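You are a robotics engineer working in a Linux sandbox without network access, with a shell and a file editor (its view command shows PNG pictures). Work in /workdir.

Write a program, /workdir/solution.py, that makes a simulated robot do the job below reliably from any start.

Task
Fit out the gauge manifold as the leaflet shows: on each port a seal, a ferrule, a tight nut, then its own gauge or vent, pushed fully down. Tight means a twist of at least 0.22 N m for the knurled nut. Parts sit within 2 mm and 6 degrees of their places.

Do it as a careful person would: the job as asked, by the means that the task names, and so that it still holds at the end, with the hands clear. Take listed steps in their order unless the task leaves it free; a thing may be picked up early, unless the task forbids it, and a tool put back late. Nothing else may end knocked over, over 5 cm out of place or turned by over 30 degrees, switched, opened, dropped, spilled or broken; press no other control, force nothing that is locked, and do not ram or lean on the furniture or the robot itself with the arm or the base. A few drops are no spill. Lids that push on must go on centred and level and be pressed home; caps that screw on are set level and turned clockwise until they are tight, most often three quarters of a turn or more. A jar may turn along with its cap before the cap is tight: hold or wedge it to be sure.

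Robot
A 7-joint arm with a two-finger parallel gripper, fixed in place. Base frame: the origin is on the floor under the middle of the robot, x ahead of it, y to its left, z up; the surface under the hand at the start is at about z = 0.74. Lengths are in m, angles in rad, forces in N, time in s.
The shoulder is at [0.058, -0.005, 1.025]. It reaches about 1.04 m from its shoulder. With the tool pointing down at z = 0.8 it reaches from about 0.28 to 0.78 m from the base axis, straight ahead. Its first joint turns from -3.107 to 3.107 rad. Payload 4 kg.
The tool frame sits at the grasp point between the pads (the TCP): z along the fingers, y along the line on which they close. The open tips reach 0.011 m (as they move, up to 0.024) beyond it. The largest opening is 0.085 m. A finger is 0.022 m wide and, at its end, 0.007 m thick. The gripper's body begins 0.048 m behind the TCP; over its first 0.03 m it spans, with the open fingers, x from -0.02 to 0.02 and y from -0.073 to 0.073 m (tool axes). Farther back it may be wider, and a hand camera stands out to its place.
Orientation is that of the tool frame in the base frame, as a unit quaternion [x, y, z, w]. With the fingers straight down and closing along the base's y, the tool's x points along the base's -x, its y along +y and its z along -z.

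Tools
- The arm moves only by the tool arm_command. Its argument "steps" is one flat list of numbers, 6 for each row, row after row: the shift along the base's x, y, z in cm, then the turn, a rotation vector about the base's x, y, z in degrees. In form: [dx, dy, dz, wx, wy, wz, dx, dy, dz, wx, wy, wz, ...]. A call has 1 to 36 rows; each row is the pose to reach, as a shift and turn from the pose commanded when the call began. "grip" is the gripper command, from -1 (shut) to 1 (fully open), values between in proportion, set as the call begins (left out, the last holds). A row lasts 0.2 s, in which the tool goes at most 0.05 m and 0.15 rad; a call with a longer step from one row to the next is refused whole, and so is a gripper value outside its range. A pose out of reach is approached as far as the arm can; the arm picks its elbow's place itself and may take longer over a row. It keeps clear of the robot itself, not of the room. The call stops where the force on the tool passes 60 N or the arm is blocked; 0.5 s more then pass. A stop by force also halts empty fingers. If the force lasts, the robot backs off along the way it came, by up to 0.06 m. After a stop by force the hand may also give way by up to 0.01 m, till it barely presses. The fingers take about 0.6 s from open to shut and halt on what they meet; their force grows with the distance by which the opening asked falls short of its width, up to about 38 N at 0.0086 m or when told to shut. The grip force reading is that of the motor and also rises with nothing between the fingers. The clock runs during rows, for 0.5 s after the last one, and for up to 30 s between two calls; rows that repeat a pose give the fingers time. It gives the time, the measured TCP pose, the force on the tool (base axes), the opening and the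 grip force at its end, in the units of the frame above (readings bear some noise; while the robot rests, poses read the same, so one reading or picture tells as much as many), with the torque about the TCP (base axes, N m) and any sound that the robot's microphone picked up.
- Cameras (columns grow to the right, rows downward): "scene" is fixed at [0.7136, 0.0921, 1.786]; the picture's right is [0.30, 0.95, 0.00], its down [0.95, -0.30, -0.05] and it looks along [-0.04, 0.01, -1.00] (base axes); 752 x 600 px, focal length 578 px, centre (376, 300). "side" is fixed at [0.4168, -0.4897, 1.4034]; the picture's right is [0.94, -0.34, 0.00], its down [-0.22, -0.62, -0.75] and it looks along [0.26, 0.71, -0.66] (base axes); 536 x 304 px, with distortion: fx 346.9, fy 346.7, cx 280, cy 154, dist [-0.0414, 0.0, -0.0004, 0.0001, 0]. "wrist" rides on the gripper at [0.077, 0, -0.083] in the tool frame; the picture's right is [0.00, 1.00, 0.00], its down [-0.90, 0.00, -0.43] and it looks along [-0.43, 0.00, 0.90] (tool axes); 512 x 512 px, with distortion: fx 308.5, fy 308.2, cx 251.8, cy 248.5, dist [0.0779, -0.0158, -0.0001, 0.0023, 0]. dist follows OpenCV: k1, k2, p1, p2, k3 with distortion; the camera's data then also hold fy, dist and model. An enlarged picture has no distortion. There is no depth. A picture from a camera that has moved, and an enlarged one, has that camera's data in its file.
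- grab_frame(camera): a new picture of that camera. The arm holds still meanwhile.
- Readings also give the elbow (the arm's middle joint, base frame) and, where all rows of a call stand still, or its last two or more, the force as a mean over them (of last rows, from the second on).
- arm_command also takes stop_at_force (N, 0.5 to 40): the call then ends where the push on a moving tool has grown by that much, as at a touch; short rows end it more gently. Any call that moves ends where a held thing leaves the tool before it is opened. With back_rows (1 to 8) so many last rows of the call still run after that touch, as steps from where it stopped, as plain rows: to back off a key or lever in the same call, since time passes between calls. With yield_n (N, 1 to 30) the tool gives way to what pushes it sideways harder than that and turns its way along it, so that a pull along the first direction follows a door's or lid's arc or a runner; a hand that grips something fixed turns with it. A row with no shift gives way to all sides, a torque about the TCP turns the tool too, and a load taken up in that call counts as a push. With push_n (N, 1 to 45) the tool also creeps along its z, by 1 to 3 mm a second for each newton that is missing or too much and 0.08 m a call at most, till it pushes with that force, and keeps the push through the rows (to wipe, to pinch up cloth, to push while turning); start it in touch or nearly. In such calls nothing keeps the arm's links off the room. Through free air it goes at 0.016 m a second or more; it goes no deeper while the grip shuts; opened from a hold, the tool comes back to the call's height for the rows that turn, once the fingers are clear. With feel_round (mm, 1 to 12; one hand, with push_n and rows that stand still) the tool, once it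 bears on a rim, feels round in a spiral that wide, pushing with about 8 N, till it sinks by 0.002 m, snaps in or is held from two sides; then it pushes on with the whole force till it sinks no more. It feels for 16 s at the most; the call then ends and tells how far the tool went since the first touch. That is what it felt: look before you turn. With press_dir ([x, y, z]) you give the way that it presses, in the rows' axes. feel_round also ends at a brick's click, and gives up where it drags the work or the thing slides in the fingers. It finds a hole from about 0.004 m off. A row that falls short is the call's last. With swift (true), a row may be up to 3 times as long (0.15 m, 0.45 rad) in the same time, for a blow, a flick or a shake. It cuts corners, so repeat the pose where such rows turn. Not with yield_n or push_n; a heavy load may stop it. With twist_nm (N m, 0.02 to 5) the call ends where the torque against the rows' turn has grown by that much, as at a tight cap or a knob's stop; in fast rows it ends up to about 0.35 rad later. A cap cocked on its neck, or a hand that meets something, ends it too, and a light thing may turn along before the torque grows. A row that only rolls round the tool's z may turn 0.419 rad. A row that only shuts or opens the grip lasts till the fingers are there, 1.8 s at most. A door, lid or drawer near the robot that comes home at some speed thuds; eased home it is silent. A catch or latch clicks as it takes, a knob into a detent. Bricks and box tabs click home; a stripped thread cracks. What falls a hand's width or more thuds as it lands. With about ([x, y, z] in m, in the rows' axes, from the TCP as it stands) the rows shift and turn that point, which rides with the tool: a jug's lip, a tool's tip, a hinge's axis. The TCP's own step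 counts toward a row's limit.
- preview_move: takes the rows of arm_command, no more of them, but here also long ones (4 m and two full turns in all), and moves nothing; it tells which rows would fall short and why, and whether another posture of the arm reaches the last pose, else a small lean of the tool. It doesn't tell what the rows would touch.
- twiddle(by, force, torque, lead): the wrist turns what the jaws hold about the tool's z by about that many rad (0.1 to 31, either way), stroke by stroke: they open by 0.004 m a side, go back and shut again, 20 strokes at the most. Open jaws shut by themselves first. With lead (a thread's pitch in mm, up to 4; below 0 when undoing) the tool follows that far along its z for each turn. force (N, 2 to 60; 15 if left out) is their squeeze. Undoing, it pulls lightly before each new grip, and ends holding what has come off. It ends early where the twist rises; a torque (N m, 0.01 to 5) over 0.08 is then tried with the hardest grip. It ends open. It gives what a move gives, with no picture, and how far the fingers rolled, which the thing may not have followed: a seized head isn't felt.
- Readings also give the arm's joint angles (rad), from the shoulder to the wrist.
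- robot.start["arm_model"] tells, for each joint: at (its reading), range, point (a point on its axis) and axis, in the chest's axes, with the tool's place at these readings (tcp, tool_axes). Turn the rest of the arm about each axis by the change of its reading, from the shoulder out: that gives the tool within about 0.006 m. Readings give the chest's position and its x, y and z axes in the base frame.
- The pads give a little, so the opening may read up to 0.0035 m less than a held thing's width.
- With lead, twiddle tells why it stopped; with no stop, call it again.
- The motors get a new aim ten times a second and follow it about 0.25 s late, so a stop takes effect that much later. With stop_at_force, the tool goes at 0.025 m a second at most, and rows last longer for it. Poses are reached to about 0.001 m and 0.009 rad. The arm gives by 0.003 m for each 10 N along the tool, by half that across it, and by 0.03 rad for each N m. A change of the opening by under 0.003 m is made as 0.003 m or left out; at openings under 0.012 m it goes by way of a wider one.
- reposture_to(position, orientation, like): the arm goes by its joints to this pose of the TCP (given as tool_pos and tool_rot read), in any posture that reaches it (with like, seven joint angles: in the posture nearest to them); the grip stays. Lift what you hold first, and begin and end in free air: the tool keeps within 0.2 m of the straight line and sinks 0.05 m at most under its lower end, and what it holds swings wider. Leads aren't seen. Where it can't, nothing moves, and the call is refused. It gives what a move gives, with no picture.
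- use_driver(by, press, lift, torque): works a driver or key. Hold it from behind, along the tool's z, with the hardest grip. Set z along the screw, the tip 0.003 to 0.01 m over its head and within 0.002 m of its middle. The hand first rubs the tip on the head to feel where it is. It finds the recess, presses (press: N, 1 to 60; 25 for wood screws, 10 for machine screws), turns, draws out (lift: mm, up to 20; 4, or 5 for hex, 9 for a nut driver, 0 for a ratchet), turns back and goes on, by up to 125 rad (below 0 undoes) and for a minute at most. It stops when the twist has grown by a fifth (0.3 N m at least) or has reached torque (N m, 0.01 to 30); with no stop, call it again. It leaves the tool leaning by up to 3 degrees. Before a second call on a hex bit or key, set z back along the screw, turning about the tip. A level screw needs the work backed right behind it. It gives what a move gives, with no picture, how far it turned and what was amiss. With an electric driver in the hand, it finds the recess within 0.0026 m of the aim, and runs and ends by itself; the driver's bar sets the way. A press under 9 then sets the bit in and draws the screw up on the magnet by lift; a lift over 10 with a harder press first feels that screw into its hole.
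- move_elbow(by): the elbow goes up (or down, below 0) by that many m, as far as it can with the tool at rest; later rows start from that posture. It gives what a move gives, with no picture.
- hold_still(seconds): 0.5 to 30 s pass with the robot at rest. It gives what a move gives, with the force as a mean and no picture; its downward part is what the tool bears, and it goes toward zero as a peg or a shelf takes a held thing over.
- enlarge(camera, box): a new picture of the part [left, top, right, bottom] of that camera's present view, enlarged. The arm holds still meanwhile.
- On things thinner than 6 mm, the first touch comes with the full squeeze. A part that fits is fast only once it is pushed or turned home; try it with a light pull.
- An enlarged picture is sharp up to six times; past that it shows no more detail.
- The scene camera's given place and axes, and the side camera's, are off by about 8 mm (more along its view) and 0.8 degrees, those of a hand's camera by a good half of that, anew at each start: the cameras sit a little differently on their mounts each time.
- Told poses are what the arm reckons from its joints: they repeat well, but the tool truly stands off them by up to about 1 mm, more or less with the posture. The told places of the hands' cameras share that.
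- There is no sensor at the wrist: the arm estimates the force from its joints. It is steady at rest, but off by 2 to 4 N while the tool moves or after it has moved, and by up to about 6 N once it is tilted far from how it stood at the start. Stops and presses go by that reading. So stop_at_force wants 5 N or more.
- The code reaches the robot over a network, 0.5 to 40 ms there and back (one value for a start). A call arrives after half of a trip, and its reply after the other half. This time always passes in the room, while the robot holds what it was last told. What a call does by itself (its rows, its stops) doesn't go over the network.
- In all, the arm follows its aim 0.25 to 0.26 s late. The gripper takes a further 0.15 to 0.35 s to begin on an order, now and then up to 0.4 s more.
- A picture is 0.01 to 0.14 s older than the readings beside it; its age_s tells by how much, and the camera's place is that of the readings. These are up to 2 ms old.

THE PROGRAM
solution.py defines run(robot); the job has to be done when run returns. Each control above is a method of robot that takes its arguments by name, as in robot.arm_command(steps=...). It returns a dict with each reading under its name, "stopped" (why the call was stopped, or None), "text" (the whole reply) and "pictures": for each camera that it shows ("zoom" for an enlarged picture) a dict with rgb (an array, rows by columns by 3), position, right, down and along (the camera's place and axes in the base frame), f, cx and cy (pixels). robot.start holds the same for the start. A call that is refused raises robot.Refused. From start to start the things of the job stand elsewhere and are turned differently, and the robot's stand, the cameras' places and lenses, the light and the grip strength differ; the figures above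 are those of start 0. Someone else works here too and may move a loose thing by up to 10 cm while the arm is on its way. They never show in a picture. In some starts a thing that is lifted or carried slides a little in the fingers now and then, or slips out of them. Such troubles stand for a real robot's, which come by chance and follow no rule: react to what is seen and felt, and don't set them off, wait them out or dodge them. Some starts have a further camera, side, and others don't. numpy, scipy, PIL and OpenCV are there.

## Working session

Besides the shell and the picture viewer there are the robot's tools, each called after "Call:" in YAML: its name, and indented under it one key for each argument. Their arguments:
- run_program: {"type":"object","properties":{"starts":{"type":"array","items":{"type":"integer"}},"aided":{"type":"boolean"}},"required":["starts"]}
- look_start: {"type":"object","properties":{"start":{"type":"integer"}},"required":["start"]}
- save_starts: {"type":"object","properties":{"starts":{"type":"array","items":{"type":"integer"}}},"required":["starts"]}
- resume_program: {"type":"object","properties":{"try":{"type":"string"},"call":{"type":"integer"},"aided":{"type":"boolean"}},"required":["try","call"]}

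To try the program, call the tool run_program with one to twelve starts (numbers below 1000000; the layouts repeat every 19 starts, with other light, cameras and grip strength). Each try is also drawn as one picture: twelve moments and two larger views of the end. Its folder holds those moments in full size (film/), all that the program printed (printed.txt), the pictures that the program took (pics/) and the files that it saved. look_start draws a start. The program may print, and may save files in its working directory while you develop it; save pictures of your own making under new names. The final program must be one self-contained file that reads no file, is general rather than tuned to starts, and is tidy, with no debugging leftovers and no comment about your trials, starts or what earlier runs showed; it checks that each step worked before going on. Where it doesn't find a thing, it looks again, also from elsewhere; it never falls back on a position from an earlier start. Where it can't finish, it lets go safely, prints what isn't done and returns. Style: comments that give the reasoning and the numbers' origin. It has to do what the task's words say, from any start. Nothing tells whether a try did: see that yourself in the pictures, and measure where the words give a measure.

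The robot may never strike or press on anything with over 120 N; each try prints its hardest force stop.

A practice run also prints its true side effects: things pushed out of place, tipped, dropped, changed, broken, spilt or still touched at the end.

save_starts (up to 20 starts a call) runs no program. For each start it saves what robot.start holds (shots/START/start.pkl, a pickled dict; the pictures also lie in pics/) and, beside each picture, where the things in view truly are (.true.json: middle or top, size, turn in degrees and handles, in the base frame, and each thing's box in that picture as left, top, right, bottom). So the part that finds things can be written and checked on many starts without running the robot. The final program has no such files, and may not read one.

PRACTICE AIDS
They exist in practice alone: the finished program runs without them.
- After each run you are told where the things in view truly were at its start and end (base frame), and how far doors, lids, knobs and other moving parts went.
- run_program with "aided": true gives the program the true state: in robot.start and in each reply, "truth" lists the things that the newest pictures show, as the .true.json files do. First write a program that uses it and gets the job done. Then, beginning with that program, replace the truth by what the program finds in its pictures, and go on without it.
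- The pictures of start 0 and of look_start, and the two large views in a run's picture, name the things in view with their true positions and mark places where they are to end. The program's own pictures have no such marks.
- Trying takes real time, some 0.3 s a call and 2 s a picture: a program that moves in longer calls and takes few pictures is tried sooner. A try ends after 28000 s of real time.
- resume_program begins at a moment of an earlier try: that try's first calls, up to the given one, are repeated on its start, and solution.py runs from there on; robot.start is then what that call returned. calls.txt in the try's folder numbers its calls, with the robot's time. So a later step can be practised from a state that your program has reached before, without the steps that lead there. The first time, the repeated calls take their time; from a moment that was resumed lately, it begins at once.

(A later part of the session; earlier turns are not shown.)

Call:
run_program:
  starts: [1048,1049,1050,1051,1052,1053,1054,1055,1056,1057,1058,1059]

```text
start 1048: the program ran to its end; ended at 1285 s after 675 calls; force stops 0; side effects: none; picture: runs/095_start1048/film.png
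truly, at the start (base frame, m): rubber seal middle [0.357, -0.568, 0.757], turned -114.0 degrees; brass ferrule middle [0.44, -0.596, 0.745], turned -49.0 degrees; thermal gauge middle [0.844, -0.1, 0.794], turned 40.0 degrees; rubber seal middle [0.381, -0.514, 0.757], turned -114.0 degrees; brass ferrule middle [0.663, -0.26, 0.745], turned -14.0 degrees; thermocouple gauge middle [0.506, -0.257, 0.793], turned -128.0 degrees; rubber seal middle [0.302, -0.544, 0.757], turned -114.0 degrees; brass ferrule middle [0.503, -0.17, 0.745], turned 84.0 degrees; cold cathode gauge middle [0.614, -0.118, 0.795], turned -138.0 degrees; rubber seal middle [0.326, -0.489, 0.757], turned -114.0 degrees; brass ferrule middle [0.677, 0.014, 0.745], turned 135.0 degrees; vent fitting middle [0.6, -0.395, 0.786], turned -26.0 degrees; knurled nut middle [0.475, -0.321, 0.749], turned 120.0 degrees; knurled nut middle [0.403, -0.253, 0.749], turned -31.0 degrees; knurled nut middle [0.344, -0.369, 0.749], turned 110.0 degrees; knurled nut middle [0.256, -0.398, 0.749], turned -4.0 degrees
truly, at the end (base frame, m): brass ferrule middle [0.499, -0.399, 0.817], turned -17.0 degrees; thermal gauge middle [0.91, -0.049, 0.76], turned -53.0 degrees; brass ferrule middle [0.612, -0.286, 0.817], turned -54.0 degrees; thermocouple gauge middle [0.555, -0.343, 0.849], turned -131.0 degrees; brass ferrule middle [0.442, -0.456, 0.817], turned 84.0 degrees; cold cathode gauge middle [0.499, -0.399, 0.851], turned -138.0 degrees; brass ferrule middle [0.555, -0.343, 0.817], turned 126.0 degrees; vent fitting middle [0.442, -0.456, 0.842], turned -24.0 degrees; knurled nut middle [0.499, -0.399, 0.817], turned 112.0 degrees; knurled nut middle [0.612, -0.286, 0.817], turned -55.0 degrees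; knurled nut middle [0.442, -0.456, 0.817], turned 94.0 degrees; knurled nut middle [0.555, -0.343, 0.817], turned -25.0 degrees; seal board middle [0.339, -0.527, 0.747], turned -114.0 degrees; leaflet middle [0.671, -0.588, 0.873], turned -141.0 degrees
Port 4, nut: the nut does not lie as it seemed to
Port 4, thermal gauge: stopped in row 7: the held thing left the tool; the commanded pose is now the measured one
Port 4, thermal gauge: not in its place
Port 4, thermal gauge: no loose thermal gauge is to be seen
Port 4, thermal gauge: not in its place
Port 4, thermal gauge: no loose thermal gauge is to be seen
Port 4, thermal gauge: not in its place
Port 4, thermal gauge: no loose thermal gauge is to be seen
Port 4, thermal gauge: not in its place
Port 4, thermal gauge: no loose thermal gauge is to be seen
Port 4, thermal gauge: not in its place
Port 4, thermal gauge: no loose thermal gauge is to be seen
Port 4, thermal gauge: not in its place
Port 4, thermal gauge: no loose thermal gauge is to be seen
Not done on port 4 from the end cap: thermal gauge

start 1049: the program ran to its end; ended at 1025 s after 503 calls; force stops 0; side effects: none; picture: runs/095_start1049/film.png
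truly, at the start (base frame, m): rubber seal middle [0.579, -0.179, 0.757], turned -79.0 degrees; brass ferrule middle [0.411, 0.183, 0.745], turned 1.0 degrees; thermal gauge middle [0.39, 0.252, 0.794], turned -89.0 degrees; rubber seal middle [0.568, -0.12, 0.757], turned -79.0 degrees; brass ferrule middle [0.688, 0.05, 0.745], turned -10.0 degrees; thermocouple gauge middle [0.471, 0.528, 0.793], turned 74.0 degrees; rubber seal middle [0.52, -0.19, 0.757], turned -79.0 degrees; brass ferrule middle [0.354, 0.002, 0.745], turned -81.0 degrees; cold cathode gauge middle [0.56, 0.429, 0.795], turned 167.0 degrees; rubber seal middle [0.509, -0.131, 0.757], turned -79.0 degrees; brass ferrule middle [0.436, 0.056, 0.745], turned -11.0 degrees; vent fitting middle [0.491, 0.051, 0.786], turned -114.0 degrees; knurled nut middle [0.424, -0.111, 0.749], turned -78.0 degrees; knurled nut middle [0.682, -0.07, 0.749], turned -85.0 degrees; knurled nut middle [0.489, 0.174, 0.749], turned 139.0 degrees; knurled nut middle [0.479, -0.036, 0.749], turned -76.0 degrees
truly, at the end (base frame, m): thermal gauge middle [0.585, 0.23, 0.85], turned -105.0 degrees; brass ferrule middle [0.585, -0.01, 0.817], turned -20.0 degrees; thermocouple gauge middle [0.585, 0.15, 0.849], turned 85.0 degrees; brass ferrule middle [0.585, 0.15, 0.817], turned -78.0 degrees; cold cathode gauge middle [0.585, 0.07, 0.851], turned 167.0 degrees; brass ferrule middle [0.585, 0.23, 0.817], turned -12.0 degrees; vent fitting middle [0.585, -0.01, 0.842], turned -114.0 degrees; knurled nut middle [0.585, 0.15, 0.817], turned -112.0 degrees; knurled nut middle [0.585, 0.07, 0.817], turned -108.0 degrees; knurled nut middle [0.585, -0.01, 0.817], turned 111.0 degrees; knurled nut middle [0.585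, 0.23, 0.817], turned -97.0 degrees; leaflet middle [0.844, 0.127, 0.873], turned -89.0 degrees; gauge holder middle [0.535, 0.346, 0.754], turned -89.0 degrees; seal board middle [0.544, -0.156, 0.747], turned -79.0 degrees
Port 3, nut: the nut does not lie as it seemed to

start 1050: the program ran to its end; ended at 1070 s after 502 calls; force stops 0; side effects: none; picture: runs/095_start1050/film.png
truly, at the start (base frame, m): rubber seal middle [0.684, -0.02, 0.757], turned -67.0 degrees; brass ferrule middle [0.518, 0.404, 0.745], turned -134.0 degrees; thermal gauge middle [0.5, 0.313, 0.794], turned -74.0 degrees; rubber seal middle [0.661, 0.035, 0.757], turned -67.0 degrees; brass ferrule middle [0.674, 0.223, 0.745], turned -33.0 degrees; thermocouple gauge middle [0.731, 0.253, 0.793], turned -19.0 degrees; rubber seal middle [0.629, -0.044, 0.757], turned -67.0 degrees; brass ferrule middle [0.61, 0.686, 0.745], turned 123.0 degrees; cold cathode gauge middle [0.484, 0.513, 0.795], turned -116.0 degrees; rubber seal middle [0.605, 0.011, 0.757], turned -67.0 degrees; brass ferrule middle [0.755, 0.587, 0.745], turned -171.0 degrees; vent fitting middle [0.421, 0.324, 0.786], turned 111.0 degrees; knurled nut middle [0.686, 0.116, 0.749], turned -146.0 degrees; knurled nut middle [0.517, -0.073, 0.749], turned 29.0 degrees; knurled nut middle [0.477, 0.194, 0.749], turned -145.0 degrees; knurled nut middle [0.692, -0.133, 0.749], turned 149.0 degrees
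truly, at the end (base frame, m): brass ferrule middle [0.635, 0.14, 0.817], turned -134.0 degrees; thermal gauge middle [0.635, 0.38, 0.85], turned -75.0 degrees; thermocouple gauge middle [0.635, 0.3, 0.849], turned -29.0 degrees; brass ferrule middle [0.635, 0.22, 0.817], turned 143.0 degrees; cold cathode gauge middle [0.635, 0.22, 0.851], turned -146.0 degrees; brass ferrule middle [0.635, 0.38, 0.817], turned 158.0 degrees; vent fitting middle [0.635, 0.14, 0.842], turned 111.0 degrees; knurled nut middle [0.635, 0.38, 0.817], turned -130.0 degrees; knurled nut middle [0.635, 0.22, 0.817], turned 4.0 degrees; knurled nut middle [0.635, 0.14, 0.817], turned -152.0 degrees; knurled nut middle [0.635, 0.3, 0.817], turned 135.0 degrees; leaflet middle [0.877, 0.263, 0.873], turned -90.0 degrees; gauge holder middle [0.645, 0.56, 0.754], turned -90.0 degrees; seal board middle [0.643, -0.007, 0.747], turned -67.0 degrees

start 1051: the program ran to its end; ended at 1042 s after 499 calls; force stops 0; side effects: none; picture: runs/095_start1051/film.png
truly, at the start (base frame, m): rubber seal middle [0.689, -0.144, 0.757], turned -88.0 degrees; brass ferrule middle [0.441, 0.326, 0.745], turned -93.0 degrees; thermal gauge middle [0.497, 0.139, 0.794], turned -160.0 degrees; rubber seal middle [0.687, -0.084, 0.757], turned -88.0 degrees; brass ferrule middle [0.529, 0.355, 0.745], turned 4.0 degrees; thermocouple gauge middle [0.457, 0.38, 0.793], turned 127.0 degrees; rubber seal middle [0.629, -0.146, 0.757], turned -88.0 degrees; brass ferrule middle [0.583, 0.217, 0.745], turned 151.0 degrees; cold cathode gauge middle [0.832, 0.526, 0.795], turned 167.0 degrees; rubber seal middle [0.627, -0.086, 0.757], turned -88.0 degrees; brass ferrule middle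 [0.724, 0.374, 0.745], turned 67.0 degrees; vent fitting middle [0.479, 0.223, 0.786], turned -152.0 degrees; knurled nut middle [0.725, 0.162, 0.749], turned -108.0 degrees; knurled nut middle [0.526, -0.117, 0.749], turned 66.0 degrees; knurled nut middle [0.581, 0.033, 0.749], turned -144.0 degrees; knurled nut middle [0.673, -0.013, 0.749], turned 13.0 degrees
truly, at the end (base frame, m): brass ferrule middle [0.635, 0.33, 0.817], turned -144.0 degrees; thermal gauge middle [0.635, 0.33, 0.85], turned -160.0 degrees; brass ferrule middle [0.635, 0.17, 0.817], turned 4.0 degrees; thermocouple gauge middle [0.635, 0.25, 0.849], turned 107.0 degrees; brass ferrule middle [0.635, 0.09, 0.817], turned 152.0 degrees; cold cathode gauge middle [0.635, 0.17, 0.851], turned 147.0 degrees; brass ferrule middle [0.635, 0.25, 0.817], turned 67.0 degrees; vent fitting middle [0.635, 0.09, 0.842], turned -156.0 degrees; knurled nut middle [0.635, 0.09, 0.817], turned -141.0 degrees; knurled nut middle [0.635, 0.25, 0.817], turned 51.0 degrees; knurled nut middle [0.635, 0.17, 0.817], turned -156.0 degrees; knurled nut middle [0.635, 0.33, 0.817], turned 95.0 degrees; leaflet middle [0.877, 0.189, 0.873], turned -86.0 degrees; seal board middle [0.658, -0.115, 0.747], turned -88.0 degrees; gauge holder middle [0.645, 0.51, 0.754], turned -90.0 degrees

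start 1052: the program ran to its end; ended at 1132 s after 530 calls; force stops 0; side effects: none; picture: runs/095_start1052/film.png
truly, at the start (base frame, m): rubber seal middle [0.65, -0.107, 0.757], turned -114.0 degrees; brass ferrule middle [0.715, 0.207, 0.745], turned 180.0 degrees; thermal gauge middle [0.686, 0.384, 0.794], turned 75.0 degrees; rubber seal middle [0.675, -0.052, 0.757], turned -114.0 degrees; brass ferrule middle [0.518, 0.18, 0.745], turned 27.0 degrees; thermocouple gauge middle [0.787, 0.623, 0.793], turned -18.0 degrees; rubber seal middle [0.595, -0.082, 0.757], turned -114.0 degrees; brass ferrule middle [0.512, 0.375, 0.745], turned 62.0 degrees; cold cathode gauge middle [0.533, 0.541, 0.795], turned -112.0 degrees; rubber seal middle [0.62, -0.028, 0.757], turned -114.0 degrees; brass ferrule middle [0.449, 0.408, 0.745], turned 38.0 degrees; vent fitting middle [0.603, 0.693, 0.786], turned -112.0 degrees; knurled nut middle [0.463, 0.29, 0.749], turned 151.0 degrees; knurled nut middle [0.506, -0.116, 0.749], turned 151.0 degrees; knurled nut middle [0.56, 0.24, 0.749], turned 19.0 degrees; knurled nut middle [0.474, 0.094, 0.749], turned -164.0 degrees
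truly, at the end (base frame, m): brass ferrule middle [0.635, 0.22, 0.817], turned -177.0 degrees; thermal gauge middle [0.635, 0.38, 0.85], turned 88.0 degrees; brass ferrule middle [0.635, 0.14, 0.817], turned 26.0 degrees; thermocouple gauge middle [0.635, 0.3, 0.849], turned -55.0 degrees; brass ferrule middle [0.635, 0.3, 0.817], turned 62.0 degrees; cold cathode gauge middle [0.635, 0.22, 0.851], turned -121.0 degrees; brass ferrule middle [0.636, 0.38, 0.817], turned 29.0 degrees; vent fitting middle [0.635, 0.14, 0.842], turned -82.0 degrees; knurled nut middle [0.635, 0.14, 0.817], turned 131.0 degrees; knurled nut middle [0.635, 0.3, 0.817], turned 120.0 degrees; knurled nut middle [0.635, 0.22, 0.817], turned -5.0 degrees; knurled nut middle [0.635, 0.38, 0.817], turned 150.0 degrees; leaflet middle [0.887, 0.175, 0.873], turned -101.0 degrees; gauge holder middle [0.614, 0.526, 0.754], turned -80.0 degrees
Port 1, ferrule: stopped in row 6: the held thing left the tool; the commanded pose is now the measured one
Port 4, thermal gauge: stopped in row 7: the held thing left the tool; the commanded pose is now the measured one

start 1053: the program ran to its end; ended at 1038 s after 504 calls; force stops 0; side effects: none; picture: runs/095_start1053/film.png
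truly, at the start (base frame, m): rubber seal middle [0.303, -0.507, 0.757], turned -164.0 degrees; brass ferrule middle [0.618, -0.319, 0.745], turned 78.0 degrees; thermal gauge middle [0.44, -0.12, 0.794], turned -170.0 degrees; rubber seal middle [0.361, -0.491, 0.757], turned -164.0 degrees; brass ferrule middle [0.603, 0.015, 0.745], turned 28.0 degrees; thermocouple gauge middle [0.726, -0.164, 0.793], turned -10.0 degrees; rubber seal middle [0.287, -0.45, 0.757], turned -164.0 degrees; brass ferrule middle [0.695, -0.282, 0.745], turned -15.0 degrees; cold cathode gauge middle [0.701, 0.109, 0.795], turned 66.0 degrees; rubber seal middle [0.345, -0.433, 0.757], turned -164.0 degrees; brass ferrule middle [0.863, 0.033, 0.745], turned 115.0 degrees; vent fitting middle [0.645, 0.05, 0.786], turned -56.0 degrees; knurled nut middle [0.515, -0.049, 0.749], turned -58.0 degrees; knurled nut middle [0.516, -0.438, 0.749], turned 34.0 degrees; knurled nut middle [0.248, -0.284, 0.749], turned 166.0 degrees; knurled nut middle [0.512, -0.237, 0.749], turned -92.0 degrees
truly, at the end (base frame, m): brass ferrule middle [0.477, -0.35, 0.817], turned 77.0 degrees; thermal gauge middle [0.647, -0.18, 0.85], turned -170.0 degrees; brass ferrule middle [0.534, -0.293, 0.817], turned -2.0 degrees; thermocouple gauge middle [0.59, -0.237, 0.849], turned -20.0 degrees; brass ferrule middle [0.591, -0.237, 0.817], turned -15.0 degrees; cold cathode gauge middle [0.534, -0.293, 0.851], turned 69.0 degrees; brass ferrule middle [0.647, -0.18, 0.817], turned 75.0 degrees; vent fitting middle [0.477, -0.35, 0.842], turned -71.0 degrees; knurled nut middle [0.59, -0.237, 0.817], turned -99.0 degrees; knurled nut middle [0.534, -0.293, 0.817], turned 17.0 degrees; knurled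 nut middle [0.647, -0.18, 0.817], turned 141.0 degrees; knurled nut middle [0.477, -0.35, 0.817], turned -134.0 degrees; leaflet middle [0.693, -0.509, 0.873], turned -128.0 degrees; seal board middle [0.324, -0.47, 0.747], turned -164.0 degrees; gauge holder middle [0.781, -0.06, 0.754], turned -135.0 degrees

start 1054: the program ran to its end; ended at 1061 s after 506 calls; force stops 0; side effects: none; picture: runs/095_start1054/film.png
truly, at the start (base frame, m): rubber seal middle [0.732, -0.23, 0.757], turned -77.0 degrees; brass ferrule middle [0.6, 0.011, 0.745], turned -89.0 degrees; thermal gauge middle [0.693, 0.35, 0.794], turned -173.0 degrees; rubber seal middle [0.719, -0.171, 0.757], turned -77.0 degrees; brass ferrule middle [0.754, 0.297, 0.745], turned 123.0 degrees; thermocouple gauge middle [0.493, 0.288, 0.793], turned -170.0 degrees; rubber seal middle [0.674, -0.243, 0.757], turned -77.0 degrees; brass ferrule middle [0.768, 0.156, 0.745], turned -41.0 degrees; cold cathode gauge middle [0.869, 0.441, 0.795], turned -90.0 degrees; rubber seal middle [0.66, -0.185, 0.757], turned -77.0 degrees; brass ferrule middle [0.631, 0.287, 0.745], turned -85.0 degrees; vent fitting middle [0.599, 0.372, 0.786], turned 10.0 degrees; knurled nut middle [0.546, 0.016, 0.749], turned 11.0 degrees; knurled nut middle [0.507, -0.142, 0.749], turned 40.0 degrees; knurled nut middle [0.562, -0.058, 0.749], turned 20.0 degrees; knurled nut middle [0.755, -0.064, 0.749], turned -35.0 degrees
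truly, at the end (base frame, m): rubber seal middle [0.685, 0.07, 0.81], turned -81.0 degrees; brass ferrule middle [0.685, -0.01, 0.817], turned -88.0 degrees; thermal gauge middle [0.685, 0.23, 0.85], turned -173.0 degrees; rubber seal middle [0.685, 0.23, 0.81], turned -81.0 degrees; brass ferrule middle [0.685, 0.23, 0.817], turned 74.0 degrees; thermocouple gauge middle [0.685, 0.15, 0.849], turned 173.0 degrees; rubber seal middle [0.685, -0.01, 0.81], turned -81.0 degrees; brass ferrule middle [0.685, 0.07, 0.817], turned -42.0 degrees; cold cathode gauge middle [0.685, 0.07, 0.851], turned -69.0 degrees; rubber seal middle [0.685, 0.15, 0.81], turned -80.0 degrees; brass ferrule middle [0.685, 0.15, 0.817], turned -15.0 degrees; vent fitting middle [0.685, -0.01, 0.842], turned 8.0 degrees; knurled nut middle [0.685, -0.01, 0.817], turned -13.0 degrees; knurled nut middle [0.685, 0.15, 0.817], turned 18.0 degrees; knurled nut middle [0.685, 0.23, 0.817], turned 3.0 degrees; knurled nut middle [0.685, 0.07, 0.817], turned -65.0 degrees
Port 3, nut: the nut does not lie as it seemed to

start 1055: the program ran to its end; ended at 1071 s after 510 calls; force stops 0; side effects: none; picture: runs/095_start1055/film.png
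truly, at the start (base frame, m): rubber seal middle [0.674, -0.267, 0.757], turned -77.0 degrees; brass ferrule middle [0.53, 0.326, 0.745], turned 81.0 degrees; thermal gauge middle [0.758, 0.216, 0.794], turned 149.0 degrees; rubber seal middle [0.66, -0.209, 0.757], turned -77.0 degrees; brass ferrule middle [0.596, 0.065, 0.745], turned 21.0 degrees; thermocouple gauge middle [0.476, 0.046, 0.793], turned 165.0 degrees; rubber seal middle [0.616, -0.281, 0.757], turned -77.0 degrees; brass ferrule middle [0.77, 0.057, 0.745], turned -173.0 degrees; cold cathode gauge middle [0.56, 0.138, 0.795], turned 76.0 degrees; rubber seal middle [0.602, -0.223, 0.757], turned -77.0 degrees; brass ferrule middle [0.821, 0.427, 0.745], turned -154.0 degrees; vent fitting middle [0.821, 0.364, 0.786], turned 72.0 degrees; knurled nut middle [0.548, -0.07, 0.749], turned 34.0 degrees; knurled nut middle [0.582, 0.238, 0.749], turned -29.0 degrees; knurled nut middle [0.805, -0.32, 0.749], turned 141.0 degrees; knurled nut middle [0.497, -0.186, 0.749], turned 109.0 degrees
truly, at the end (base frame, m): brass ferrule middle [0.685, 0.1, 0.817], turned 81.0 degrees; thermal gauge middle [0.685, 0.18, 0.85], turned 150.0 degrees; thermocouple gauge middle [0.685, 0.1, 0.849], turned -150.0 degrees; brass ferrule middle [0.685, -0.06, 0.817], turned 177.0 degrees; cold cathode gauge middle [0.685, 0.02, 0.851], turned 56.0 degrees; brass ferrule middle [0.685, 0.18, 0.817], turned 136.0 degrees; vent fitting middle [0.685, -0.06, 0.842], turned 89.0 degrees; knurled nut middle [0.685, 0.02, 0.817], turned 1.0 degrees; knurled nut middle [0.685, -0.06, 0.817], turned -60.0 degrees; knurled nut middle [0.685, 0.18, 0.817], turned 143.0 degrees; knurled nut middle [0.685, 0.1, 0.817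], turned 101.0 degrees; leaflet middle [0.932, 0.039, 0.873], turned -96.0 degrees; seal board middle [0.638, -0.245, 0.747], turned -77.0 degrees
Port 4, nut: the nut does not lie as it seemed to

start 1056: the program ran to its end; ended at 1029 s after 494 calls; force stops 0; side effects: none; picture: runs/095_start1056/film.png
truly, at the start (base frame, m): rubber seal middle [0.642, -0.217, 0.757], turned -93.0 degrees; brass ferrule middle [0.629, 0.117, 0.745], turned -102.0 degrees; thermal gauge middle [0.659, 0.309, 0.794], turned 102.0 degrees; rubber seal middle [0.644, -0.157, 0.757], turned -93.0 degrees; brass ferrule middle [0.489, 0.114, 0.745], turned 121.0 degrees; thermocouple gauge middle [0.489, 0.478, 0.793], turned 53.0 degrees; rubber seal middle [0.582, -0.214, 0.757], turned -93.0 degrees; brass ferrule middle [0.396, 0.302, 0.745], turned 70.0 degrees; cold cathode gauge middle [0.458, 0.312, 0.795], turned -94.0 degrees; rubber seal middle [0.585, -0.154, 0.757], turned -93.0 degrees; brass ferrule middle [0.466, -0.004, 0.745], turned 132.0 degrees; vent fitting middle [0.785, 0.376, 0.786], turned 1.0 degrees; knurled nut middle [0.52, -0.074, 0.749], turned -10.0 degrees; knurled nut middle [0.564, 0.292, 0.749], turned 34.0 degrees; knurled nut middle [0.481, 0.246, 0.749], turned -174.0 degrees; knurled nut middle [0.481, -0.185, 0.749], turned -20.0 degrees
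truly, at the end (base frame, m): rubber seal middle [0.585, -0.01, 0.81], turned -95.0 degrees; brass ferrule middle [0.585, 0.15, 0.817], turned -106.0 degrees; thermal gauge middle [0.585, 0.23, 0.85], turned 93.0 degrees; rubber seal middle [0.585, 0.15, 0.81], turned -90.0 degrees; brass ferrule middle [0.585, -0.01, 0.817], turned 118.0 degrees; thermocouple gauge middle [0.585, 0.15, 0.849], turned 63.0 degrees; rubber seal middle [0.585, 0.07, 0.81], turned -90.0 degrees; brass ferrule middle [0.585, 0.23, 0.817], turned 100.0 degrees; cold cathode gauge middle [0.585, 0.07, 0.851], turned -94.0 degrees; rubber seal middle [0.585, 0.23, 0.81], turned -80.0 degrees; brass ferrule middle [0.585, 0.07, 0.817], turned 133.0 degrees; vent fitting middle [0.585, -0.01, 0.842], turned 24.0 degrees; knurled nut middle [0.585, -0.01, 0.817], turned -8.0 degrees; knurled nut middle [0.585, 0.15, 0.817], turned -72.0 degrees; knurled nut middle [0.585, 0.23, 0.817], turned -155.0 degrees; knurled nut middle [0.585, 0.07, 0.817], turned -56.0 degrees

start 1057: the program ran to its end; ended at 1090 s after 509 calls; force stops 0; side effects: none; picture: runs/095_start1057/film.png
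truly, at the start (base frame, m): rubber seal middle [0.729, -0.082, 0.757], turned -74.0 degrees; brass ferrule middle [0.543, 0.226, 0.745], turned -26.0 degrees; thermal gauge middle [0.398, 0.524, 0.76], turned -121.0 degrees; rubber seal middle [0.712, -0.024, 0.757], turned -74.0 degrees; brass ferrule middle [0.695, 0.172, 0.745], turned 153.0 degrees; thermocouple gauge middle [0.373, 0.459, 0.793], turned -63.0 degrees; rubber seal middle [0.671, -0.098, 0.757], turned -74.0 degrees; brass ferrule middle [0.667, 0.41, 0.745], turned 112.0 degrees; cold cathode gauge middle [0.476, 0.417, 0.765], turned -116.0 degrees; rubber seal middle [0.655, -0.04, 0.757], turned -74.0 degrees; brass ferrule middle [0.455, 0.185, 0.745], turned 35.0 degrees; vent fitting middle [0.344, 0.621, 0.754], turned -162.0 degrees; knurled nut middle [0.517, 0.043, 0.749], turned -105.0 degrees; knurled nut middle [0.411, 0.349, 0.749], turned -148.0 degrees; knurled nut middle [0.651, 0.093, 0.749], turned -177.0 degrees; knurled nut middle [0.436, -0.048, 0.749], turned -61.0 degrees
truly, at the end (base frame, m): brass ferrule middle [0.585, 0.38, 0.817], turned -6.0 degrees; thermal gauge middle [0.585, 0.38, 0.85], turned -124.0 degrees; thermocouple gauge middle [0.585, 0.3, 0.849], turned -98.0 degrees; brass ferrule middle [0.585, 0.3, 0.817], turned 113.0 degrees; cold cathode gauge middle [0.585, 0.22, 0.851], turned -127.0 degrees; brass ferrule middle [0.585, 0.22, 0.817], turned 38.0 degrees; vent fitting middle [0.585, 0.14, 0.842], turned 153.0 degrees; knurled nut middle [0.585, 0.3, 0.817], turned -108.0 degrees; knurled nut middle [0.585, 0.14, 0.817], turned 174.0 degrees; knurled nut middle [0.585, 0.22, 0.817], turned 159.0 degrees; knurled nut middle [0.585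, 0.38, 0.817], turned -84.0 degrees; seal board middle [0.691, -0.061, 0.747], turned -74.0 degrees; leaflet middle [0.841, 0.347, 0.873], turned -91.0 degrees
Port 1, nut: the nut does not lie as it seemed to

start 1058: the program ran to its end; ended at 1108 s after 517 calls; force stops 0; side effects: none; picture: runs/095_start1058/film.png
truly, at the start (base frame, m): rubber seal middle [0.734, -0.182, 0.757], turned -113.0 degrees; brass ferrule middle [0.585, 0.008, 0.745], turned -151.0 degrees; thermal gauge middle [0.589, 0.123, 0.794], turned 118.0 degrees; rubber seal middle [0.758, -0.127, 0.757], turned -113.0 degrees; brass ferrule middle [0.773, 0.216, 0.745], turned -120.0 degrees; thermocouple gauge middle [0.571, 0.254, 0.793], turned 16.0 degrees; rubber seal middle [0.679, -0.159, 0.757], turned -113.0 degrees; brass ferrule middle [0.526, 0.128, 0.745], turned -133.0 degrees; cold cathode gauge middle [0.776, 0.462, 0.795], turned -6.0 degrees; rubber seal middle [0.702, -0.104, 0.757], turned -113.0 degrees; brass ferrule middle [0.549, 0.479, 0.745], turned -141.0 degrees; vent fitting middle [0.576, 0.41, 0.786], turned 172.0 degrees; knurled nut middle [0.767, 0.321, 0.749], turned 138.0 degrees; knurled nut middle [0.771, 0.005, 0.749], turned -141.0 degrees; knurled nut middle [0.56, -0.064, 0.749], turned -141.0 degrees; knurled nut middle [0.75, 0.11, 0.749], turned -48.0 degrees
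truly, at the end (base frame, m): brass ferrule middle [0.685, 0.04, 0.817], turned -151.0 degrees; thermal gauge middle [0.685, 0.28, 0.85], turned 119.0 degrees; brass ferrule middle [0.685, 0.2, 0.817], turned -124.0 degrees; thermocouple gauge middle [0.685, 0.2, 0.849], turned 6.0 degrees; brass ferrule middle [0.685, 0.28, 0.817], turned -134.0 degrees; cold cathode gauge middle [0.685, 0.12, 0.851], turned 15.0 degrees; brass ferrule middle [0.685, 0.12, 0.817], turned 179.0 degrees; vent fitting middle [0.685, 0.04, 0.842], turned -128.0 degrees; knurled nut middle [0.685, 0.2, 0.817], turned 96.0 degrees; knurled nut middle [0.685, 0.04, 0.817], turned -163.0 degrees; knurled nut middle [0.685, 0.12, 0.817], turned -161.0 degrees; knurled nut middle [0.685, 0.28, 0.817], turned -61.0 degrees; leaflet middle [0.937, 0.227, 0.873], turned -86.0 degrees; seal board middle [0.718, -0.143, 0.747], turned -113.0 degrees; gauge holder middle [0.689, 0.445, 0.754], turned -83.0 degrees
Port 3, ferrule: the ferrule does not lie as it seemed to
Port 3, nut: the nut does not go in
Port 1, vent fitting: stopped in row 8: the held thing left the tool; the commanded pose is now the measured one

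start 1059: the program ran to its end; ended at 1045 s after 494 calls; force stops 0; side effects: none; picture: runs/095_start1059/film.png
truly, at the start (base frame, m): rubber seal middle [0.627, -0.187, 0.757], turned -93.0 degrees; brass ferrule middle [0.568, 0.089, 0.745], turned 124.0 degrees; thermal gauge middle [0.545, 0.254, 0.794], turned -43.0 degrees; rubber seal middle [0.63, -0.127, 0.757], turned -93.0 degrees; brass ferrule middle [0.519, 0.056, 0.745], turned 5.0 degrees; thermocouple gauge middle [0.558, 0.423, 0.793], turned -57.0 degrees; rubber seal middle [0.567, -0.184, 0.757], turned -93.0 degrees; brass ferrule middle [0.581, 0.349, 0.745], turned -104.0 degrees; cold cathode gauge middle [0.749, 0.149, 0.795], turned -83.0 degrees; rubber seal middle [0.57, -0.124, 0.757], turned -93.0 degrees; brass ferrule middle [0.854, 0.237, 0.745], turned -164.0 degrees; vent fitting middle [0.639, 0.261, 0.786], turned 131.0 degrees; knurled nut middle [0.493, -0.151, 0.749], turned 15.0 degrees; knurled nut middle [0.47, -0.275, 0.749], turned 122.0 degrees; knurled nut middle [0.75, -0.144, 0.749], turned 36.0 degrees; knurled nut middle [0.561, -0.261, 0.749], turned -123.0 degrees
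truly, at the end (base frame, m): rubber seal middle [0.685, 0.02, 0.81], turned -91.0 degrees; brass ferrule middle [0.686, -0.06, 0.817], turned 124.0 degrees; thermal gauge middle [0.685, 0.18, 0.85], turned -46.0 degrees; rubber seal middle [0.685, 0.1, 0.81], turned -92.0 degrees; brass ferrule middle [0.685, 0.02, 0.817], turned 3.0 degrees; thermocouple gauge middle [0.685, 0.1, 0.849], turned -37.0 degrees; rubber seal middle [0.685, -0.061, 0.81], turned -86.0 degrees; brass ferrule middle [0.685, 0.1, 0.817], turned -137.0 degrees; cold cathode gauge middle [0.685, 0.019, 0.851], turned -82.0 degrees; rubber seal middle [0.685, 0.18, 0.81], turned -90.0 degrees; brass ferrule middle [0.685, 0.18, 0.817], turned -174.0 degrees; vent fitting middle [0.685, -0.06, 0.842], turned 102.0 degrees; knurled nut middle [0.685, 0.02, 0.817], turned -18.0 degrees; knurled nut middle [0.685, 0.18, 0.817], turned 94.0 degrees; knurled nut middle [0.685, -0.06, 0.817], turned 67.0 degrees; knurled nut middle [0.685, 0.1, 0.817], turned -151.0 degrees
```

```bash
cd /workdir; cmp solution.py dev/solution_095.py && echo same; grep -c "nut does not lie" runs/08[01]_start10*/printed.txt runs/095_*/printed.txt | grep -v ":0"; ls runs/095_start1048 runs/095_start1048/pics | head -20; grep -n "left the" runs/095_start1048/calls.txt | head; sed -n 1,5p runs/095_start1048/calls.txt | cut -c1-200
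```

```text
same
runs/081_start1041/printed.txt:1
runs/081_start1042/printed.txt:1
runs/081_start1044/printed.txt:2
runs/095_start1048/printed.txt:1
runs/095_start1049/printed.txt:1
runs/095_start1054/printed.txt:1
runs/095_start1055/printed.txt:1
runs/095_start1057/printed.txt:1
runs/095_start1048:
calls.txt
film
film.png
pics
printed.txt
solution.py

runs/095_start1048/pics:
000_scene.json
000_scene.png
000_side.json
000_side.png
000_wrist.json
000_wrist.png
002_zoom.json
002_zoom.png
005_zoom.json
005_zoom.png
006_zoom.json
1 5.0 s reposture_to
2 5.0 s enlarge
3 6.9 s arm_command
4 6.9 s enlarge
5 6.9 s enlarge
```

View /workdir/runs/095_start1048/film.png

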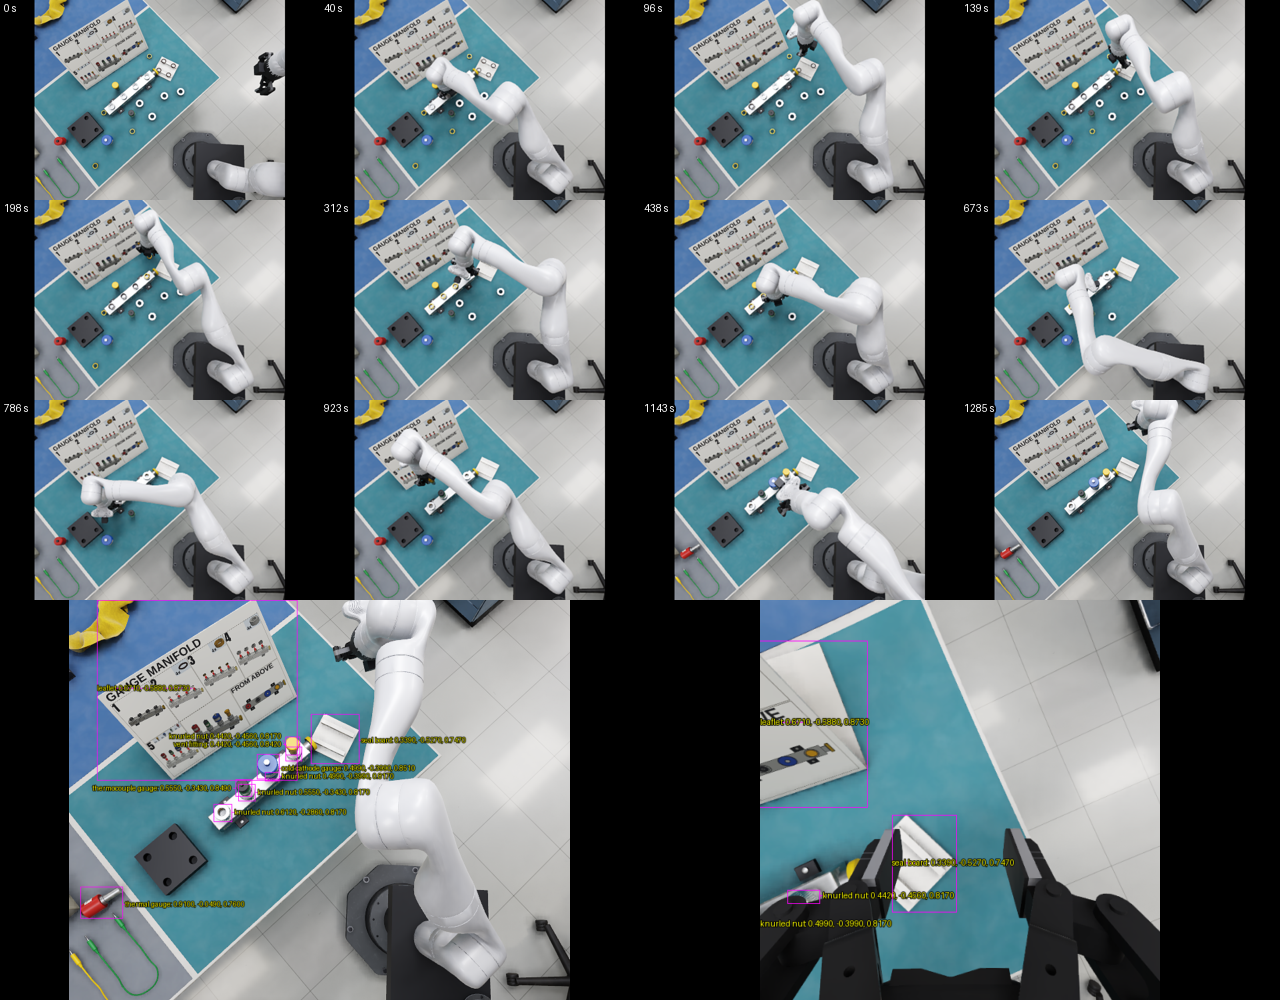

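```bash
cd /workdir && sed -n 1,165p dev/src/b_vision.py
```

```text
# ------------------------------------------------------------------------------------ vision

MAT_RGB = np.array([68, 130, 142])   # the teal mat in plain light; it serves as the grey card
CLEAR = 1.0                          # edge scores: 1.3 to 6 on a part, up to 0.6 beside it
SURE = 0.8                           # colour scores: a standing gauge matches a lying one by up to 0.75


class View:
    """A picture and its camera. `mount` corrects the camera's told place: a shift and a turn in
    its own axes. `gain` carries a colour balance over to a picture that shows little mat."""

    def __init__(self, picture, mount=np.zeros(6), gain=None):
        self.f = picture["f"]
        self.centre = np.array([picture["cx"], picture["cy"]]) - 0.5
        self.rgb = np.ascontiguousarray(picture["rgb"])
        u, _, vt = np.linalg.svd(np.array([picture["right"], picture["down"], picture["along"]]).T)
        self.told = Pose(np.array(picture["position"]), u @ vt)
        self.camera = self.told * Pose(mount[:3], turn(mount[3:]))
        self.unseen = np.zeros(self.rgb.shape[:2], np.uint8)
        self.gain = self.balance() if gain is None else gain
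        self.shares = {}

    def pixels(self, points):
        q = self.camera.local(points)
        return self.centre + self.f * q[..., :2] / np.maximum(q[..., 2:], MM)

    def on_plane(self, pixel, z):
        ray = self.camera.R @ np.append((np.asarray(pixel) - self.centre) / self.f, 1)
        return self.camera.p + ray * (z - self.camera.p[2]) / min(ray[2], -1e-6)

    def sample(self, image, points, beyond=0):
        at = self.pixels(points).astype(np.float32)
        rows = at.reshape(-1, at.shape[-2], 2)
        values = cv2.remap(image, rows, None, cv2.INTER_LINEAR, borderValue=beyond)
        return values.reshape(at.shape[:-1] + image.shape[2:])

    def cover(self, corners):
        """Marks what lies behind the convex body with these corners as unseen."""
        at = np.clip(self.pixels(corners), -2e4, 2e4).astype(np.int32)
        cv2.fillConvexPoly(self.unseen, cv2.convexHull(at), 1)
        self.shares.clear()

    def sees(self, points):
        return self.sample(self.unseen, np.atleast_2d(points), beyond=1) == 0

    def overlooks(self, point):
        """At a flatter angle than this, places come out several mm off and standing looks like lying."""
        return unit(self.camera.p - point)[2] > 0.55

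    def balance(self):
        h, s, v = cv2.split(cv2.cvtColor(self.rgb.astype(np.float32), cv2.COLOR_RGB2HSV))
        mat = (h > 165) & (h < 205) & (s > 0.3) & (v > 60)
        return MAT_RGB / np.median(self.rgb[mat], 0) if mat.mean() > 0.02 else np.ones(3)

    @cached_property
    def even(self):
        return cv2.GaussianBlur((self.rgb * self.gain).astype(np.float32), (0, 0), 0.6)

    @cached_property
    def colours(self):
        """The colour class of each pixel, by hue (degrees), saturation and brightness."""
        h, s, v = cv2.split(cv2.cvtColor(self.even, cv2.COLOR_RGB2HSV))
        tinted = (s > 0.3) & (s * v > 20)
        return np.select([tinted & ((h < 14) | (h > 340)), tinted & (h > 22) & (h < 68),
                          tinted & (h > 95) & (h < 168), tinted & (h >= 168) & (h < 207),
                          tinted & (h >= 207) & (h < 245), tinted, v > 118],
                         [RED, YELLOW, GREEN, MAT, BLUE, OTHER, WHITE], DARK).astype(np.uint8)

    def share(self, colour, points):
        """How far the picture has this colour at each point, from 0 to 1."""
        if colour not in self.shares:
            mask = (self.colours == colour) & (self.unseen == 0)
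            self.shares[colour] = cv2.GaussianBlur(mask.astype(np.float32), (0, 0), 1.0)
        return self.sample(self.shares[colour], points)

    def amid_mat(self, point):
        """The parts lie on the mat. Beyond it stand other things, which may look like them."""
        return self.share(MAT, point + circle(0.05)).mean() > 0.1

    def blobs(self, colour, z, least):
        """Middles, on the plane at z, of patches of this colour of at least that area (m^2)."""
        mask = ((self.colours == colour) & (self.unseen == 0)).astype(np.uint8)
        _, _, stats, middles = cv2.connectedComponentsWithStats(mask)
        found = []
        for area, middle in zip(stats[1:, cv2.CC_STAT_AREA], middles[1:]):
            at = self.on_plane(middle, z)
            if area > 8 and least < area * (self.camera.local(at)[2] / self.f) ** 2 < 0.005:
                found.append(at)
        return found

    @cached_property
    def slopes(self):
        """Squared slopes (xx, xy, yy) summed over the colours, so that any contrast is an edge."""
        smooth = cv2.GaussianBlur(self.rgb.astype(np.float32), (0, 0), 1.2)
        gy, gx = np.gradient(smooth, axis=(0, 1))
        return np.stack([(gx * gx).sum(2), (gx * gy).sum(2), (gy * gy).sum(2)], 2)


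def best_fit(score, points, pose, pivot, ways, finest=1 / 8):
    """Moves `points` of a body at `pose` to where `score` is highest; gives that pose and score.

    `ways` lists (shift, turn about pivot, count): a step and how many of them are tried either
    way. The best of that grid is then polished with ever smaller steps."""
    steps = np.array([np.append(shift, rotvec) for shift, rotvec, _ in ways])
    arms = (pose(points) - pivot).astype(np.float32)

    def best_of(trials):
        scores = []
        for chunk in np.array_split(trials @ steps, 1 + len(trials) * len(points) // 300000):
            turned = arms @ turn(chunk[:, 3:]).transpose(0, 2, 1)
            scores.append(score(turned + pivot + chunk[:, None, :3]))
        scores = np.concatenate(scores)
        return trials[scores.argmax()], scores.max()

    x, value = best_of(lattice(*[range(-count, count + 1) for _, _, count in ways]))
    around, size = lattice(*[(0, -1, 1)] * len(ways)), 0.5
    for _ in range(40):
        better, value = best_of(x + size * around)
        size /= 2 if np.array_equal(better, x) else 1
        x = better
        if size < finest:
            break
    return pose.turned((x @ steps)[3:], pivot).shifted((x @ steps)[:3]), value


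def slide(direction, step, count):
    return direction * step, np.zeros(3), count


def swing(axis, step, count):
    return np.zeros(3), axis * step, count


def fit_colours(views, pattern, pose, pivot, ways):
    """Fits a pattern, a list of (points, colour, weight); the score is a mean over the views."""
    ends = np.cumsum([len(points) for points, _, _ in pattern])

    def score(trials):
        groups = np.split(trials, ends[:-1], axis=1)
        return sum(weight * view.share(colour, group).mean(1) for view in views
                   for group, (_, colour, weight) in zip(groups, pattern)) / len(views)

    return best_fit(score, np.vstack([points for points, _, _ in pattern]), pose, pivot, ways)


def fit_edges(view, edges, pose, pivot, ways):
    """Fits edges, given as points and directions. An edge scores by the root of the slope across
    it less that along it: strong contrasts don't dominate, and texture counts for nothing."""
    points, directions = edges
    seen = view.sees(pose(points))
    if seen.sum() < 30:
        return pose, 0.0
    points, directions = points[seen], directions[seen]
    tx, ty = unit(view.pixels(pose(points + directions * MM)) - view.pixels(pose(points))).T
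    across = np.stack([ty * ty, -2 * tx * ty, tx * tx], 1).astype(np.float32)
    along = np.stack([tx * tx, 2 * tx * ty, ty * ty], 1).astype(np.float32)

    def score(trials):
        slopes = view.sample(view.slopes, trials)
        root = [np.sqrt(np.sqrt(np.abs(np.einsum("knc,nc->kn", slopes, w)))) for w in (across, along)]
        return (root[0] - root[1]).mean(1)

    return best_fit(score, points, pose, pivot, ways, finest=1 / 32)
```

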